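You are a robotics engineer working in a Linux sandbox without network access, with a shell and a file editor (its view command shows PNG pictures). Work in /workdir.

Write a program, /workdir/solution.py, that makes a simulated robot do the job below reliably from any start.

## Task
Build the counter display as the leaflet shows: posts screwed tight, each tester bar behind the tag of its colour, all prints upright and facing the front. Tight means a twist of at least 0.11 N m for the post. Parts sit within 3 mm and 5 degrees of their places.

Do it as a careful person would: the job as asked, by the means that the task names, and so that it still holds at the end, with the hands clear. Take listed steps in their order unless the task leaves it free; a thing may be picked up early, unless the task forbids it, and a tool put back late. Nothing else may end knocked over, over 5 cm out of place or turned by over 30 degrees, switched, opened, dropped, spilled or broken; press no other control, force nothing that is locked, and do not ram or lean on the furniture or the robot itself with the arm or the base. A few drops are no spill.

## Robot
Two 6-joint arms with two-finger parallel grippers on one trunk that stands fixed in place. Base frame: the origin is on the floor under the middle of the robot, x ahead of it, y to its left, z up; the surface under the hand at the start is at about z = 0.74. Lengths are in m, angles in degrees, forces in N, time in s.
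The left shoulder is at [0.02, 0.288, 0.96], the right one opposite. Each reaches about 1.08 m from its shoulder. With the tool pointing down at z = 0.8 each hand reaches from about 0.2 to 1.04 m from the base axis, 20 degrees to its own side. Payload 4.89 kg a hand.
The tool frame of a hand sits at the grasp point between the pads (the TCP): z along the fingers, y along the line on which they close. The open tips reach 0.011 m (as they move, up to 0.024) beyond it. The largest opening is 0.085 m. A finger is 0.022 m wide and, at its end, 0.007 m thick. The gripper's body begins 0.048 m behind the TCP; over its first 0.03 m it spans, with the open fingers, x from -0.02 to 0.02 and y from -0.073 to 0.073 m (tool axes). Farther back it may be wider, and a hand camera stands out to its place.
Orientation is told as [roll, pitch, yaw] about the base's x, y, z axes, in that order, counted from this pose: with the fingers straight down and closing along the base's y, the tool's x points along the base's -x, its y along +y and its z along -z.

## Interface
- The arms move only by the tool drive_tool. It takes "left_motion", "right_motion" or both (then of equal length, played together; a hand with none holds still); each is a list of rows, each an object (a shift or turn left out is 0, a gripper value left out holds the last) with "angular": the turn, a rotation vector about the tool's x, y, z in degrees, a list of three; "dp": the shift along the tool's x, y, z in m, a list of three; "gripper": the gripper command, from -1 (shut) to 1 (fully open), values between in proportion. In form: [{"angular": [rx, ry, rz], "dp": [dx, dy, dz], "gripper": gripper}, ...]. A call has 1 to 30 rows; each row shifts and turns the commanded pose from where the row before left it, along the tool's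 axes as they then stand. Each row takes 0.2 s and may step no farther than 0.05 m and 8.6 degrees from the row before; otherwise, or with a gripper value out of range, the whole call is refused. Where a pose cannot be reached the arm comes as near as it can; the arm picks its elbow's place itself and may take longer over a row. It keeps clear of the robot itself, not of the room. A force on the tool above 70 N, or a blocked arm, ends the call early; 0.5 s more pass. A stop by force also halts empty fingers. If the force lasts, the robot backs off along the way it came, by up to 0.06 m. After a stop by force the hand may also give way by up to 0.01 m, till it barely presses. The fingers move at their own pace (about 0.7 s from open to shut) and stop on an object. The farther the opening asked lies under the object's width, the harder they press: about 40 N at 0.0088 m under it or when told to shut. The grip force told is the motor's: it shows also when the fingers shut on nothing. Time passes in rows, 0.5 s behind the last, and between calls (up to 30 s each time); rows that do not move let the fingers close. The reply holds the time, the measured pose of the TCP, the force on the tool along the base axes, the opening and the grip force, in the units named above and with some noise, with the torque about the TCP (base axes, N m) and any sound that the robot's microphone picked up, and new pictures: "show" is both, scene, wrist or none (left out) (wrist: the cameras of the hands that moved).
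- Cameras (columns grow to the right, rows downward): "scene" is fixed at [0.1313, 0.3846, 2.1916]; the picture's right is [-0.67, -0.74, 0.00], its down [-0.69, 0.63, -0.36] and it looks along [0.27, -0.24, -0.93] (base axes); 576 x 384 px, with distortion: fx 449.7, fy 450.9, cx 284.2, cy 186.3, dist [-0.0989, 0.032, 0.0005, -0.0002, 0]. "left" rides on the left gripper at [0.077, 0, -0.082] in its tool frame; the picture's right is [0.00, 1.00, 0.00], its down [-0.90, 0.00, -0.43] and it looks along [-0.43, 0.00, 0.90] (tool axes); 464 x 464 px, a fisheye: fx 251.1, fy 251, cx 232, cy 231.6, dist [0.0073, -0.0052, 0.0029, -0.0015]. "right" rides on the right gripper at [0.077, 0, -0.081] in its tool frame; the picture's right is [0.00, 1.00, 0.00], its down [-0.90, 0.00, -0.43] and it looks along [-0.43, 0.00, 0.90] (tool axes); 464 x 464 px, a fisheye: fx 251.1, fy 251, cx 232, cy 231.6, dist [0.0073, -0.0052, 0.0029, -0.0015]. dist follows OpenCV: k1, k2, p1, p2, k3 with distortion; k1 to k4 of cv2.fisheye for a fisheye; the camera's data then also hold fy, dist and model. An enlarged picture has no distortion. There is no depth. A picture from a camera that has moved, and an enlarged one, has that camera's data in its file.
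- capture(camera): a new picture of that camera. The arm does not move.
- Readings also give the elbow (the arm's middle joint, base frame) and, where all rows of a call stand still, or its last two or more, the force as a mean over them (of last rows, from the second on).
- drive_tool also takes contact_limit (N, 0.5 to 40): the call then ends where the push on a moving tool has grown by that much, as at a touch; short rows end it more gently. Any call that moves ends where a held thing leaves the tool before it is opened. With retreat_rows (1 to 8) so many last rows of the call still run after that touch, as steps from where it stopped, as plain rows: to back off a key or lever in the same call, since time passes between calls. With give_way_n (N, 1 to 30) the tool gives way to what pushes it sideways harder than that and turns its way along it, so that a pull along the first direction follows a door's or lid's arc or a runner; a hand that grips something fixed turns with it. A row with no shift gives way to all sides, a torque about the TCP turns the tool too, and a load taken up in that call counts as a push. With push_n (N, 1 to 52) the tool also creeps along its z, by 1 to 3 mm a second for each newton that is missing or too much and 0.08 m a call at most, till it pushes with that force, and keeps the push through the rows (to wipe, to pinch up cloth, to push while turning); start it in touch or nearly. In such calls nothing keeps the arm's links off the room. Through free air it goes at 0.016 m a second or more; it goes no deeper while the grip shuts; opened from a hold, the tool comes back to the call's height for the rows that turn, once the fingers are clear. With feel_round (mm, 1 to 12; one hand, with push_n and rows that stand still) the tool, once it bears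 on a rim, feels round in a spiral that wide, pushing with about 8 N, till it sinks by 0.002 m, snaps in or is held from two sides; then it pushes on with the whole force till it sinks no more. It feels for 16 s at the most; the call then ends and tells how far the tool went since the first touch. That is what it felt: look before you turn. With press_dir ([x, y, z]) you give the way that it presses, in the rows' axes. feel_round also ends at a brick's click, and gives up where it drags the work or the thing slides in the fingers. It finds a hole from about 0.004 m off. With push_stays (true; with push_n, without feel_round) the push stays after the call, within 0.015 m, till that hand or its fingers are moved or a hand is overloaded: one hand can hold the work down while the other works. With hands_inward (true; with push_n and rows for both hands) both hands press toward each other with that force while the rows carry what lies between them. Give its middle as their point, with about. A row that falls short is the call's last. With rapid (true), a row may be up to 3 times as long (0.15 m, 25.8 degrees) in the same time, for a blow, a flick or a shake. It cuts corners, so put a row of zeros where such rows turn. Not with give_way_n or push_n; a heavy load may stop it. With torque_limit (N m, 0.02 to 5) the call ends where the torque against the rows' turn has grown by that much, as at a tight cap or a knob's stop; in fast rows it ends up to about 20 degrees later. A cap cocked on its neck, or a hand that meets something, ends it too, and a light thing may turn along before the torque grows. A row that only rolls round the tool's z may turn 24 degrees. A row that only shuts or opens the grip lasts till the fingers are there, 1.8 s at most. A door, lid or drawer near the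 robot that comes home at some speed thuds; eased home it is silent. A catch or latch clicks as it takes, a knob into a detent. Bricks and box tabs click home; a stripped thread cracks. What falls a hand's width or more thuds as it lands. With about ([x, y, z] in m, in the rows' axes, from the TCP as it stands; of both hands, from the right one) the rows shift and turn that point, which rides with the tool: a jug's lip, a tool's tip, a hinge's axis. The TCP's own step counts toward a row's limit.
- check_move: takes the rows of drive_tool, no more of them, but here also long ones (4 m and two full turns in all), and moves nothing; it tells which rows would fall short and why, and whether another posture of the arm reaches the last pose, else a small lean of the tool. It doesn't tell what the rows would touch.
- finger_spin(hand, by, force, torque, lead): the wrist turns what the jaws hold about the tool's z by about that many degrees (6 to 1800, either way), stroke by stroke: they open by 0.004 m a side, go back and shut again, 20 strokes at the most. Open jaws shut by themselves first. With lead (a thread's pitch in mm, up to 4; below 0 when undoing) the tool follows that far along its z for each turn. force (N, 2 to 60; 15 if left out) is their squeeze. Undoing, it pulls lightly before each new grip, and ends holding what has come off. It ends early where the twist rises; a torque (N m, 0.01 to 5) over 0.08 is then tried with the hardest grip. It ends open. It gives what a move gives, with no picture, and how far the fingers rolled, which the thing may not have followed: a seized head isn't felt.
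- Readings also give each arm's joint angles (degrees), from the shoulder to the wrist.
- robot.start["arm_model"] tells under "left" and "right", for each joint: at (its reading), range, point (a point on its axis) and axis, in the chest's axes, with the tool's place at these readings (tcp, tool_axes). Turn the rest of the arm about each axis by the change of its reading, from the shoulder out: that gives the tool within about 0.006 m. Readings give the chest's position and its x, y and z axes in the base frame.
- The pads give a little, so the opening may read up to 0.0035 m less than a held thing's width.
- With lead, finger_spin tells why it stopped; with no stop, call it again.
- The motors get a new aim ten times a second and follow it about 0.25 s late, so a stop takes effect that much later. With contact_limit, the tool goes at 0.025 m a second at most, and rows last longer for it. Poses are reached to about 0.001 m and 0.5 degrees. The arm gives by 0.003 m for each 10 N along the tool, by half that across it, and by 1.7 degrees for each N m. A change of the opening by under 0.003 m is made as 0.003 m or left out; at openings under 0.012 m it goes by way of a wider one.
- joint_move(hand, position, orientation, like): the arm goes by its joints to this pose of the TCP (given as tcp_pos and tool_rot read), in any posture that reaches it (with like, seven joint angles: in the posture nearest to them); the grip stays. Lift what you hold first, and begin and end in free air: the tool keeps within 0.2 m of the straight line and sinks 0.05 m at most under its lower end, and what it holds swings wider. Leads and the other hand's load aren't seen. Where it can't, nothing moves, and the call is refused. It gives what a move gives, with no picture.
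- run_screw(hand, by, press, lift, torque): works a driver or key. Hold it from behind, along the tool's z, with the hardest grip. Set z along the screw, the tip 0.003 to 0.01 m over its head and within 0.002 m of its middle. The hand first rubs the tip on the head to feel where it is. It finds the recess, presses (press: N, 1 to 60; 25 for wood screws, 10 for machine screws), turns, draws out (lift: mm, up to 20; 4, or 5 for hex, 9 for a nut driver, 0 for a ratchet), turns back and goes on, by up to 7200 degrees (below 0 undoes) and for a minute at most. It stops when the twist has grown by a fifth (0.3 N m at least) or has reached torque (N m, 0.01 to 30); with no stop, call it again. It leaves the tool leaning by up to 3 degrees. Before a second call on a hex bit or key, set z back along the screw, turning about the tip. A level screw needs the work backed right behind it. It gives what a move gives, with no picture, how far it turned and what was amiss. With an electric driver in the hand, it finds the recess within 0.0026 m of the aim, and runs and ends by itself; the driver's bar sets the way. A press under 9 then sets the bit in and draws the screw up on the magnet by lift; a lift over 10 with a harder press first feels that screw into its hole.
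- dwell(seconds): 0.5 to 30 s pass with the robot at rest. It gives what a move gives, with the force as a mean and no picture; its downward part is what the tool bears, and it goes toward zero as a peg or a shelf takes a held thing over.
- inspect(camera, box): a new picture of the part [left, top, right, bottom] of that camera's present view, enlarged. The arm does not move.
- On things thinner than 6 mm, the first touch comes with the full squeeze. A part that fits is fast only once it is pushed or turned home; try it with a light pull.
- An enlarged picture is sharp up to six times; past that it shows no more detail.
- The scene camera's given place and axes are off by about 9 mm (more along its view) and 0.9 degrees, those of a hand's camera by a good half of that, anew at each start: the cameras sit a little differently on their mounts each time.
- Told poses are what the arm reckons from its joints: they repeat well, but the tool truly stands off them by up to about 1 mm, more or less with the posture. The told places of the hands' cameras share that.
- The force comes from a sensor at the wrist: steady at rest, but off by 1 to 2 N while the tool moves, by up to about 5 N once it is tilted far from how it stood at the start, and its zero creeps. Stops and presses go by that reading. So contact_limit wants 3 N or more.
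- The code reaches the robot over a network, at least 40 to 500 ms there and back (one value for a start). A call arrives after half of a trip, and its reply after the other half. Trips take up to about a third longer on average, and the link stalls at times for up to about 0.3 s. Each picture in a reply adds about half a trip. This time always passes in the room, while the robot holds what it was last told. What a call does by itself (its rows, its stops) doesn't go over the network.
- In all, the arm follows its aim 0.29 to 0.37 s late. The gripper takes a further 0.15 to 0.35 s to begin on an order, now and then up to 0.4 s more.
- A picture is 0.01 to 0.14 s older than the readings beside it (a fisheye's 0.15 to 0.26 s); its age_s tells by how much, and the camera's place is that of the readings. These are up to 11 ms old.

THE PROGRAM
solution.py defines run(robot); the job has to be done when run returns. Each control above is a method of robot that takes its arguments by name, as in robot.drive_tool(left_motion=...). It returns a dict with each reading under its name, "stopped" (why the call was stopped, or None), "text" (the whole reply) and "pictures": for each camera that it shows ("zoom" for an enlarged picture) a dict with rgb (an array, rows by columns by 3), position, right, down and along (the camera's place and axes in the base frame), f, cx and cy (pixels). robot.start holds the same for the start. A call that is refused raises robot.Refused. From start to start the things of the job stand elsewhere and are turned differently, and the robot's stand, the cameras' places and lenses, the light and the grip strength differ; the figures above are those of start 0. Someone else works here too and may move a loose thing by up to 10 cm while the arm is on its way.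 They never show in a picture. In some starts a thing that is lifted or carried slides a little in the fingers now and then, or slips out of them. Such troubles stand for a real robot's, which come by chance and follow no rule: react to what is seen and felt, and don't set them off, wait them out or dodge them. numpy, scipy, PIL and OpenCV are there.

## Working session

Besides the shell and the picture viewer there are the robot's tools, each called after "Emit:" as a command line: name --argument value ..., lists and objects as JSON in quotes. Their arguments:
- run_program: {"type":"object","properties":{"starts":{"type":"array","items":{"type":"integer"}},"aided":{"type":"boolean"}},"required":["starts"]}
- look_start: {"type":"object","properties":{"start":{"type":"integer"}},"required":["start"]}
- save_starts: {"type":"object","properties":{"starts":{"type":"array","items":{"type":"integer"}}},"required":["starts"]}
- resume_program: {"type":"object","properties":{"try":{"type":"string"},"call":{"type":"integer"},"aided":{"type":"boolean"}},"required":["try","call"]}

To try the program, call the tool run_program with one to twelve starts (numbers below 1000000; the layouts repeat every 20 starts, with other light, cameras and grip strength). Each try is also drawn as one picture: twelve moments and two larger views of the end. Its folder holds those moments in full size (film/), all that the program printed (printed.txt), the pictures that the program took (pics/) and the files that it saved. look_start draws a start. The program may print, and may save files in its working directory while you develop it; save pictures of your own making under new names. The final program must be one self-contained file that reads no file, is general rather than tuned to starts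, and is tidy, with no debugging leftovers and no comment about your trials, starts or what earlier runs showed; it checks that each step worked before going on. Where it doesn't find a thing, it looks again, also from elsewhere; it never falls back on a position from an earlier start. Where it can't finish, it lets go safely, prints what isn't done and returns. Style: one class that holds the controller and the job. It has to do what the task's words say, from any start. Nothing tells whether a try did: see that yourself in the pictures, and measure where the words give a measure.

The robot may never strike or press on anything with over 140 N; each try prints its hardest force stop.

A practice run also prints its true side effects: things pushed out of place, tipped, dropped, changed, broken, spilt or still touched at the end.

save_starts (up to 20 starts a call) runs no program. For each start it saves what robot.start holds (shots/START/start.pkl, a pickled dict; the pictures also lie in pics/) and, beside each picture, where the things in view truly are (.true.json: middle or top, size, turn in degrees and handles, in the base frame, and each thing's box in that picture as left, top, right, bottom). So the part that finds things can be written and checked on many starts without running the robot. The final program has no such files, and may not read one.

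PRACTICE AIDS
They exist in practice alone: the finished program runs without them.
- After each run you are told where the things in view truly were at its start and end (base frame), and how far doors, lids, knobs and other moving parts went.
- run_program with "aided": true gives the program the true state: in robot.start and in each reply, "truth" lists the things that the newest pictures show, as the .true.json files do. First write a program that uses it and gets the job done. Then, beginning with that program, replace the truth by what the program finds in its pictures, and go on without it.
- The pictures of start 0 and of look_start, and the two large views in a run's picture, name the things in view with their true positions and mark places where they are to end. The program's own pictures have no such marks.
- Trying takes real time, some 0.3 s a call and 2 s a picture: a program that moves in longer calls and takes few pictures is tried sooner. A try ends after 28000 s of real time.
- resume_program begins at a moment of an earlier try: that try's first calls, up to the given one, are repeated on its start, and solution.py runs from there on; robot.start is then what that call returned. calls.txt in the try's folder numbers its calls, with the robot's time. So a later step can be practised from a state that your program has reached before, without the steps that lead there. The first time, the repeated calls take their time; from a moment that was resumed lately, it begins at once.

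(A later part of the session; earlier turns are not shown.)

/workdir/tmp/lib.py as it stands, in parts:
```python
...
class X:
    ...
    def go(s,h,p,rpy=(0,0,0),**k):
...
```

Emit:
run_program --starts '[0]' --aided true

```text
start 0: the program ran to its end; ended at 3 s after 8 calls; force stops 0; side effects: none; picture: runs/003_start0/film.png
truly, at the start (base frame, m): stepped cheek middle [0.558, 0.281, 0.801], turned -91.0 degrees; stepped cheek middle [0.557, 0.234, 0.801], turned -91.0 degrees; display shelf middle [0.512, 0.472, 0.757], turned -176.0 degrees; tester soap bar middle [0.501, -0.224, 0.78], turned -89.0 degrees; scent tag middle [0.614, -0.324, 0.763], turned -89.0 degrees; tester soap bar middle [0.613, -0.223, 0.78], turned -89.0 degrees; scent tag middle [0.502, -0.325, 0.763], turned -89.0 degrees; display shelf middle [0.56, 0.355, 0.757], turned -1.0 degrees; tester soap bar middle [0.557, -0.224, 0.78], turned -89.0 degrees; scent tag middle [0.446, -0.326, 0.763], turned -89.0 degrees; tester soap bar middle [0.445, -0.225, 0.78], turned -89.0 degrees; scent tag middle [0.558, -0.325, 0.763], turned -89.0 degrees; header sign middle [0.787, -0.341, 0.785], turned -102.0 degrees; post middle [0.462, -0.393, 0.851], turned 91.0 degrees; post middle [0.542, -0.392, 0.851], turned 91.0 degrees; display base middle [0.593, 0.03, 0.756], turned -90.0 degrees
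truly, at the end (base frame, m): stepped cheek middle [0.558, 0.281, 0.801], turned -91.0 degrees; stepped cheek middle [0.557, 0.234, 0.801], turned -91.0 degrees; display shelf middle [0.512, 0.472, 0.757], turned -176.0 degrees; tester soap bar middle [0.501, -0.224, 0.78], turned -89.0 degrees; scent tag middle [0.614, -0.324, 0.763], turned -89.0 degrees; tester soap bar middle [0.613, -0.223, 0.78], turned -89.0 degrees; scent tag middle [0.502, -0.325, 0.763], turned -89.0 degrees; display shelf middle [0.56, 0.355, 0.757], turned -1.0 degrees; tester soap bar middle [0.557, -0.224, 0.78], turned -89.0 degrees; scent tag middle [0.446, -0.326, 0.763], turned -89.0 degrees; tester soap bar middle [0.445, -0.225, 0.78], turned -89.0 degrees; scent tag middle [0.558, -0.325, 0.763], turned -89.0 degrees; header sign middle [0.787, -0.341, 0.785], turned -102.0 degrees; post middle [0.462, -0.393, 0.851], turned 91.0 degrees; post middle [0.542, -0.392, 0.851], turned 91.0 degrees; display leaflet middle [0.844, 0.334, 0.873], turned -88.0 degrees
left [0.68 0.33 1.  ] (0, -25, 0) -> [0.68, 0.3302, 0.9999] [-0.1, -24.8, -0.1] None
taken
3.35 times; it has an f, cx and cy of its own
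{'position': array([0.5757, 0.3289, 1.041 ]), 'right': array([-0.    ,  1.    ,  0.0045]), 'down': array([ 0.6373, -0.0034,  0.7706]), 'along': array([ 0.7706,  0.003 , -0.6373]), 'f': 842.0, 'cx': 231.8, 'cy': 230.3, 'age_s': 0.167, 'rgb': (464, 464, 3)}
```

```bash
cd /workdir; ls -R runs/003_start0; cat runs/003_start0/calls.txt; python3 - <<'E'
import cv2,glob,numpy as np
fs=sorted(glob.glob('/workdir/runs/003_start0/pics/*zoom*.png'))
ims=[cv2.rotate(cv2.imread(f),cv2.ROTATE_180) for f in fs]
print([i.shape for i in ims])
cv2.imwrite('/workdir/tmp/a.png',np.vstack([np.hstack(ims[:3]),np.hstack(ims[3:6])]))
E
```

```text
runs/003_start0:
calls.txt
film
film.png
pics
printed.txt
solution.py

runs/003_start0/film:
00_0s.png
01_0s.png
02_0s.png
03_0s.png
04_0s.png
05_0s.png
06_3s.png
07_3s.png
08_3s.png
09_3s.png
10_3s.png
11_3s.png

runs/003_start0/pics:
000_left.json
000_left.png
000_right.json
000_right.png
000_scene.json
000_scene.png
002_left.json
002_left.png
003_zoom.json
003_zoom.png
004_zoom.json
004_zoom.png
005_zoom.json
005_zoom.png
006_zoom.json
006_zoom.png
007_zoom.json
007_zoom.png
008_zoom.json
008_zoom.png
1 2.1 s drive_tool
2 2.2 s capture
3 2.4 s inspect
4 2.6 s inspect
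5 2.8 s inspect
6 3.0 s inspect
7 3.2 s inspect
8 3.4 s inspect
[(464, 464, 3), (464, 464, 3), (464, 464, 3), (464, 464, 3), (464, 464, 3), (464, 464, 3)]
```

View /workdir/tmp/a.png

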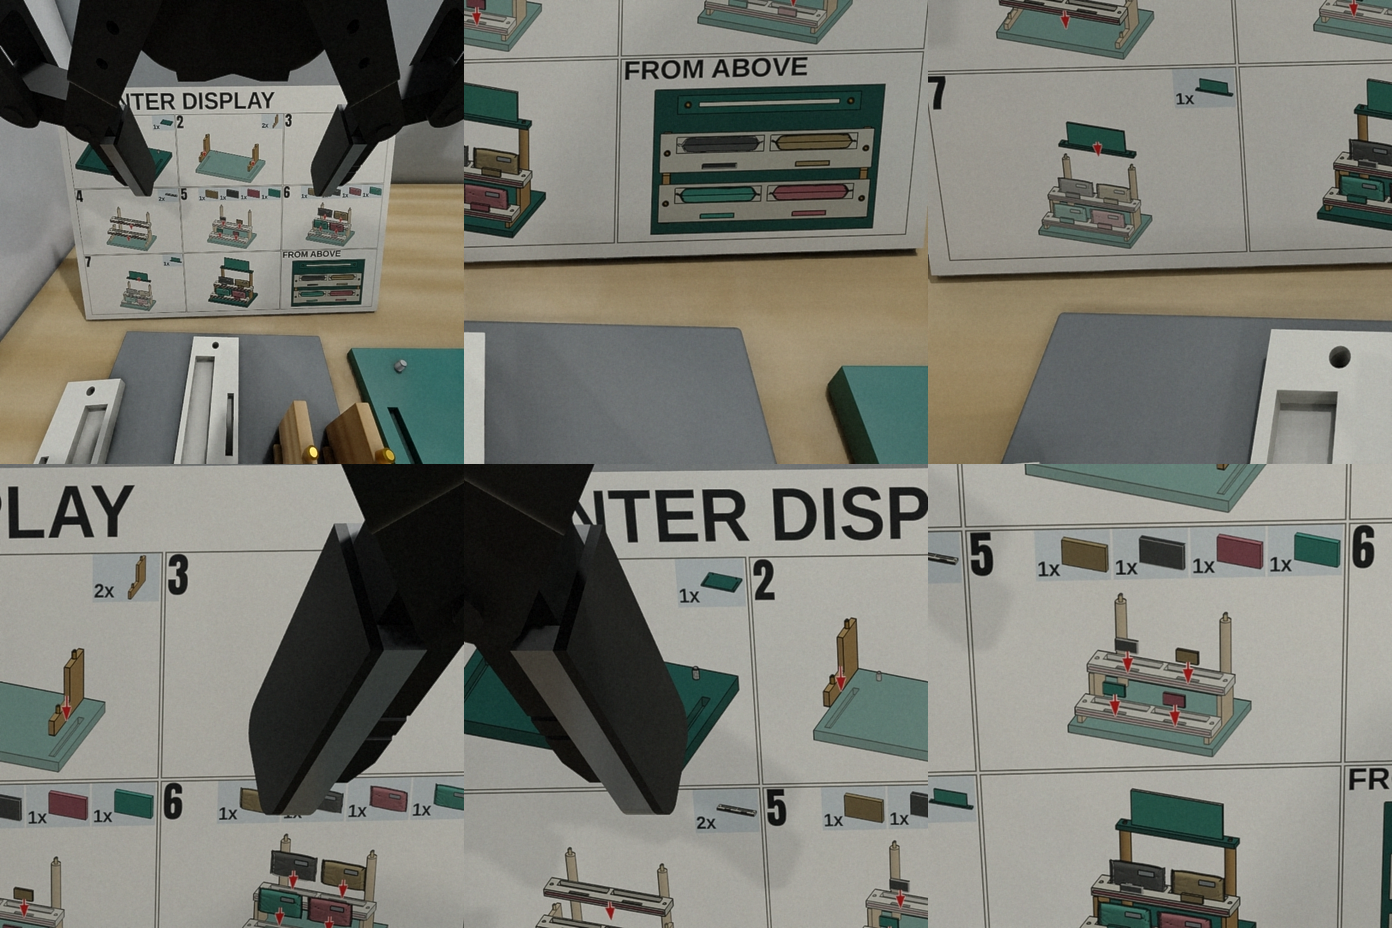

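View /workdir/runs/003_start0/film.png

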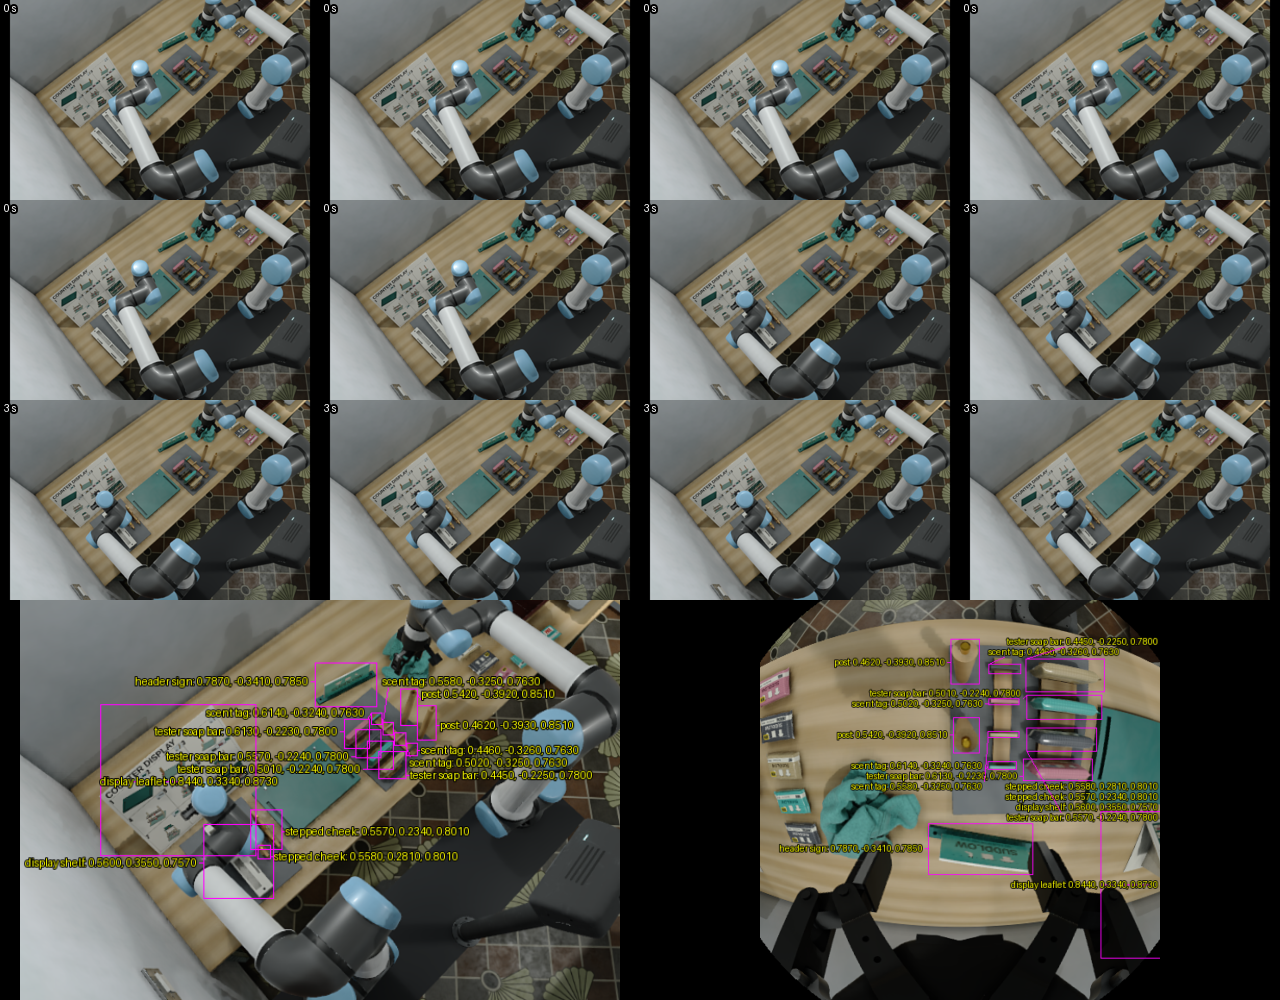

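```bash
cd /workdir; cat >> tmp/lib.py <<'E'
def proj(pic,P):
    P=np.atleast_2d(P)-pic['position']
    c=np.stack([P@pic['right'],P@pic['down'],P@pic['along']],1)
    if pic.get('model')=='fisheye':
        r=np.hypot(c[:,0],c[:,1])+1e-12; th=np.arctan2(r,c[:,2]); k=pic['dist']
        td=th*(1+k[0]*th**2+k[1]*th**4+k[2]*th**6+k[3]*th**8)
        return np.stack([pic['cx']+pic['f']*td*c[:,0]/r,pic['cy']+pic['fy']*td*c[:,1]/r],1)
    return np.stack([pic['cx']+pic['f']*c[:,0]/c[:,2],pic['cy']+pic.get('fy',pic['f'])*c[:,1]/c[:,2]],1)
def zoomat(robot,cam,pic,P,half):
    u,v=proj(pic,P)[0]
    return robot.inspect(camera=cam,box=[int(u-half),int(v-half),int(u+half),int(v+half)])['pictures']['zoom']
E
cat tmp/lib.py > solution.py; cat >> solution.py <<'E'
def run(robot):
    x=X(robot)
    x.go('left',[0.66,0.33,1.08],(0,-50,0))
    p=robot.capture(camera='left')['pictures']['left']
    for z,xx in((0.945,0.845),(0.865,0.815),(0.785,0.78)):
        for y in(0.465,0.335,0.205):
            zoomat(robot,'left',p,[xx,y,z],58)
    x.go('left',[0.60,0.30,0.95],(0,25,0))
    p=robot.capture(camera='left')['pictures']['left']
    zoomat(robot,'left',p,[0.557,0.257,0.8],100)
    zoomat(robot,'left',p,[0.5,0.355,0.76],80)
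    zoomat(robot,'left',p,[0.62,0.355,0.76],80)
    x.go('left',[0.56,0.15,0.90],(35,0,0))
    p=robot.capture(camera='left')['pictures']['left']
    zoomat(robot,'left',p,[0.557,0.257,0.8],130)
    x.go('left',[0.62,0.03,0.95],(0,10,0))
    p=robot.capture(camera='left')['pictures']['left']
    zoomat(robot,'left',p,[0.593,0.03,0.76],170)
    zoomat(robot,'left',p,[0.66,0.13,0.76],50)
    x.go('right',[0.40,-0.29,1.04],(0,0,0))
    x.go('right',[0.38,-0.27,0.90],(0,-10,0))
    p=robot.capture(camera='right')['pictures']['right']
    zoomat(robot,'right',p,[0.47,-0.224,0.78],110)
    zoomat(robot,'right',p,[0.50,-0.325,0.77],80)
    zoomat(robot,'right',p,[0.50,-0.39,0.77],80)
E
```

```text
(no output)
```

Emit:
run_program --starts '[0]' --aided true

```text
start 0: the program ran to its end; ended at 17 s after 29 calls; force stops 0; side effects: none; picture: runs/004_start0/film.png
truly, at the start (base frame, m): stepped cheek middle [0.558, 0.281, 0.801], turned -91.0 degrees; stepped cheek middle [0.557, 0.234, 0.801], turned -91.0 degrees; display shelf middle [0.512, 0.472, 0.757], turned -176.0 degrees; tester soap bar middle [0.501, -0.224, 0.78], turned -89.0 degrees; scent tag middle [0.614, -0.324, 0.763], turned -89.0 degrees; tester soap bar middle [0.613, -0.223, 0.78], turned -89.0 degrees; scent tag middle [0.502, -0.325, 0.763], turned -89.0 degrees; display shelf middle [0.56, 0.355, 0.757], turned -1.0 degrees; tester soap bar middle [0.557, -0.224, 0.78], turned -89.0 degrees; scent tag middle [0.446, -0.326, 0.763], turned -89.0 degrees; tester soap bar middle [0.445, -0.225, 0.78], turned -89.0 degrees; scent tag middle [0.558, -0.325, 0.763], turned -89.0 degrees; header sign middle [0.787, -0.341, 0.785], turned -102.0 degrees; post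 middle [0.462, -0.393, 0.851], turned 91.0 degrees; post middle [0.542, -0.392, 0.851], turned 91.0 degrees; display base middle [0.593, 0.03, 0.756], turned -90.0 degrees
truly, at the end (base frame, m): stepped cheek middle [0.558, 0.281, 0.801], turned -91.0 degrees; stepped cheek middle [0.557, 0.234, 0.801], turned -91.0 degrees; display shelf middle [0.512, 0.472, 0.757], turned -176.0 degrees; tester soap bar middle [0.501, -0.224, 0.78], turned -89.0 degrees; scent tag middle [0.614, -0.324, 0.763], turned -89.0 degrees; tester soap bar middle [0.613, -0.223, 0.78], turned -89.0 degrees; scent tag middle [0.502, -0.325, 0.763], turned -89.0 degrees; display shelf middle [0.56, 0.355, 0.757], turned -1.0 degrees; tester soap bar middle [0.557, -0.224, 0.78], turned -89.0 degrees; scent tag middle [0.446, -0.326, 0.763], turned -89.0 degrees; tester soap bar middle [0.445, -0.225, 0.78], turned -89.0 degrees; scent tag middle [0.558, -0.325, 0.763], turned -89.0 degrees; header sign middle [0.787, -0.341, 0.785], turned -102.0 degrees; post middle [0.462, -0.393, 0.851], turned 91.0 degrees; post middle [0.542, -0.392, 0.851], turned 91.0 degrees; display base middle [0.593, 0.03, 0.756], turned -90.0 degrees
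left [0.66 0.33 1.08] (0, -50, 0) -> [0.6592, 0.3304, 1.0805] [-0.1, -49.9, -0.1] None
left [0.6  0.3  0.95] (0, 25, 0) -> [0.5996, 0.2998, 0.9499] [-0.2, 25.0, -0.1] None
left [0.56 0.15 0.9 ] (35, 0, 0) -> [0.5597, 0.1496, 0.9003] [35.0, 0.0, 0.1] None
left [0.62 0.03 0.95] (0, 10, 0) -> [0.6197, 0.0304, 0.9507] [-0.1, 10.0, -0.3] None
right [ 0.4  -0.29  1.04] (0, 0, 0) -> [0.3991, -0.2899, 1.0403] [-0.1, -0.2, 0.0] None
right [ 0.38 -0.27  0.9 ] (0, -10, 0) -> [0.3796, -0.2696, 0.9] [-0.1, -10.1, -0.1] None
```

```bash
cd /workdir; cat > tmp/tile.py <<'E'
import cv2,glob,numpy as np,sys
# usage: tile.py out cols rot files...
out,cols,rot=sys.argv[1],int(sys.argv[2]),int(sys.argv[3]); fs=sys.argv[4:]
ims=[]
for f in fs:
    im=cv2.imread(f)
    if rot: im=cv2.rotate(im,cv2.ROTATE_180)
    cv2.putText(im,f.split('/')[-1][:-4],(3,12),0,0.4,(0,255,255),1)
    ims.append(im)
H=max(i.shape[0] for i in ims);W=max(i.shape[1] for i in ims)
ims=[cv2.copyMakeBorder(i,0,H-i.shape[0],0,W-i.shape[1],0) for i in ims]
while len(ims)%cols: ims.append(np.zeros_like(ims[0]))
cv2.imwrite(out,np.vstack([np.hstack(ims[i:i+cols]) for i in range(0,len(ims),cols)]))
E
python3 tmp/tile.py tmp/a.png 3 1 $(ls runs/004_start0/pics/*zoom.png | head -9); python3 tmp/tile.py tmp/b.png 3 1 $(ls runs/004_start0/pics/*zoom.png | tail -9)
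```

```text
(no output)
```

View /workdir/tmp/a.png

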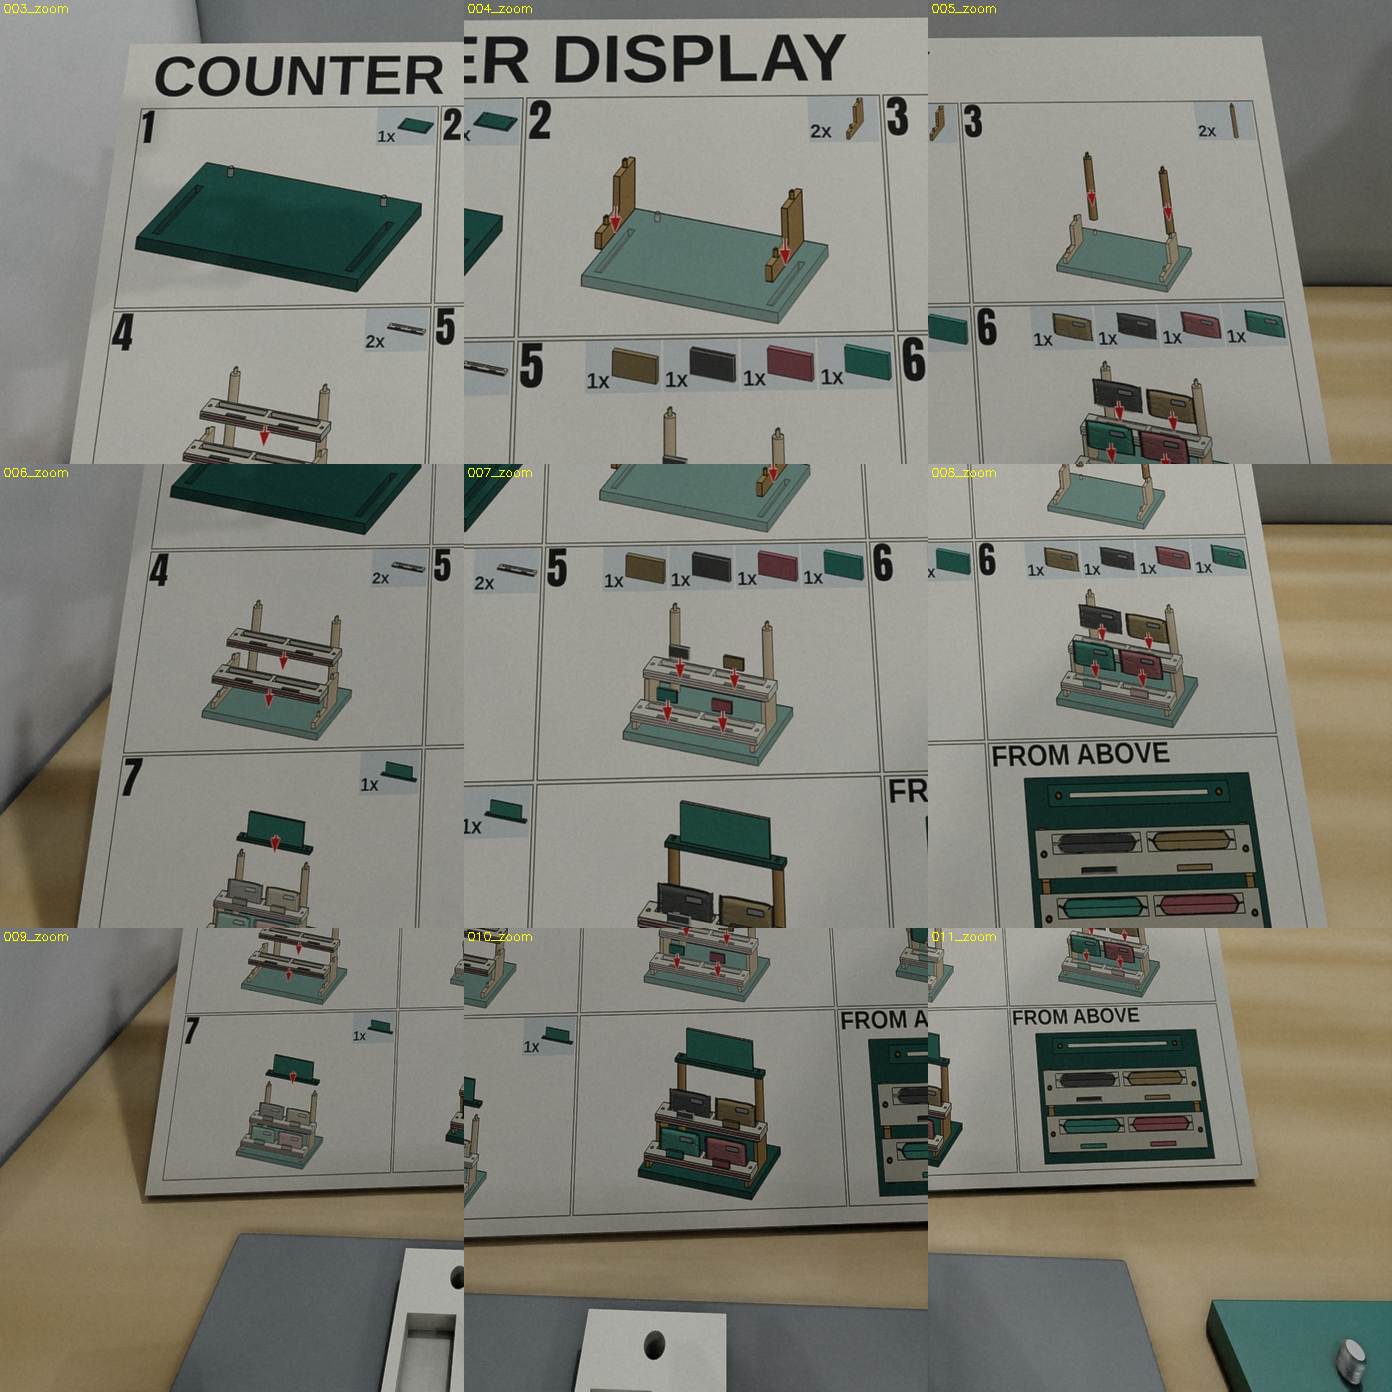

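View /workdir/tmp/b.png

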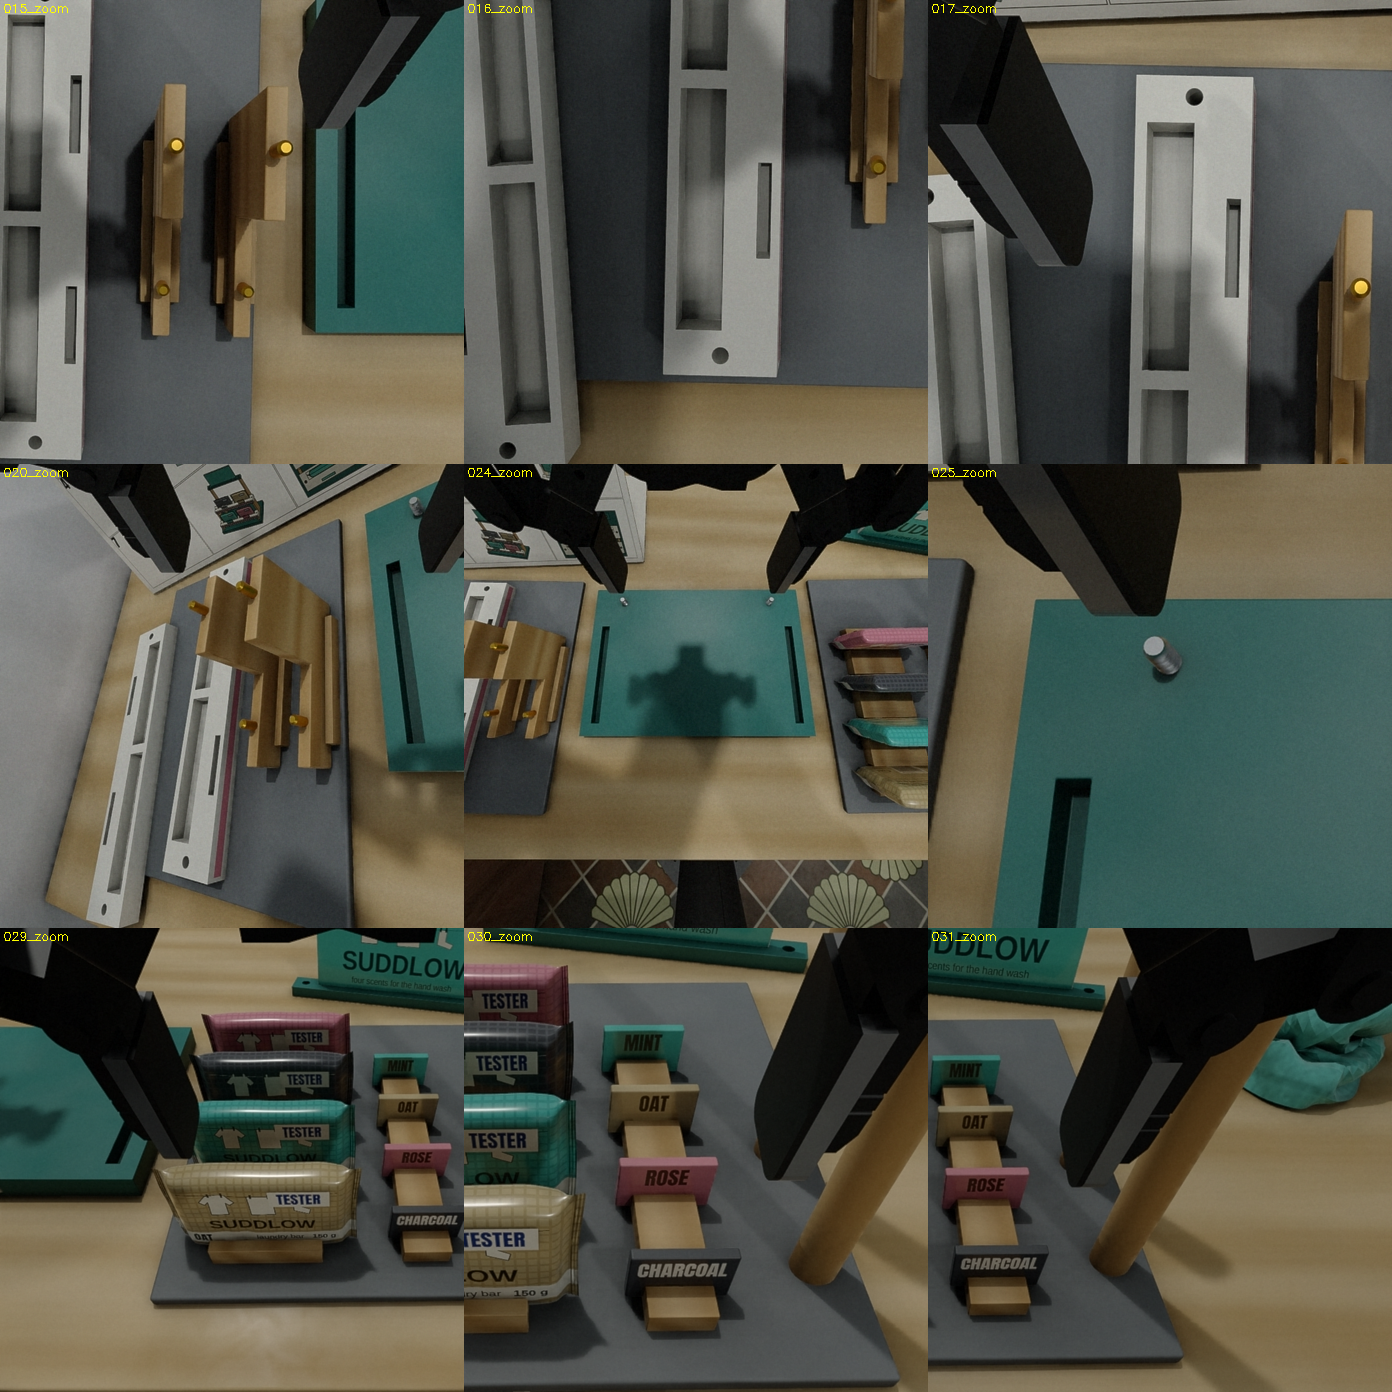

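```bash
cd /workdir; python3 - <<'E'
import pickle,cv2,numpy as np
for cam in('left','right'):
    ims=[]
    for i in range(20):
        im=pickle.load(open(f'shots/{i}/start.pkl','rb'))['pictures'][cam]['rgb'][::-1,::-1,::-1][70:440].copy()
        cv2.putText(im,str(i),(3,20),0,0.7,(0,255,255),2); ims.append(im)
    cv2.imwrite(f'tmp/m_{cam}.png',np.vstack([np.hstack(ims[r*4:r*4+4]) for r in range(5)]))
E
```

```text
(no output)
```

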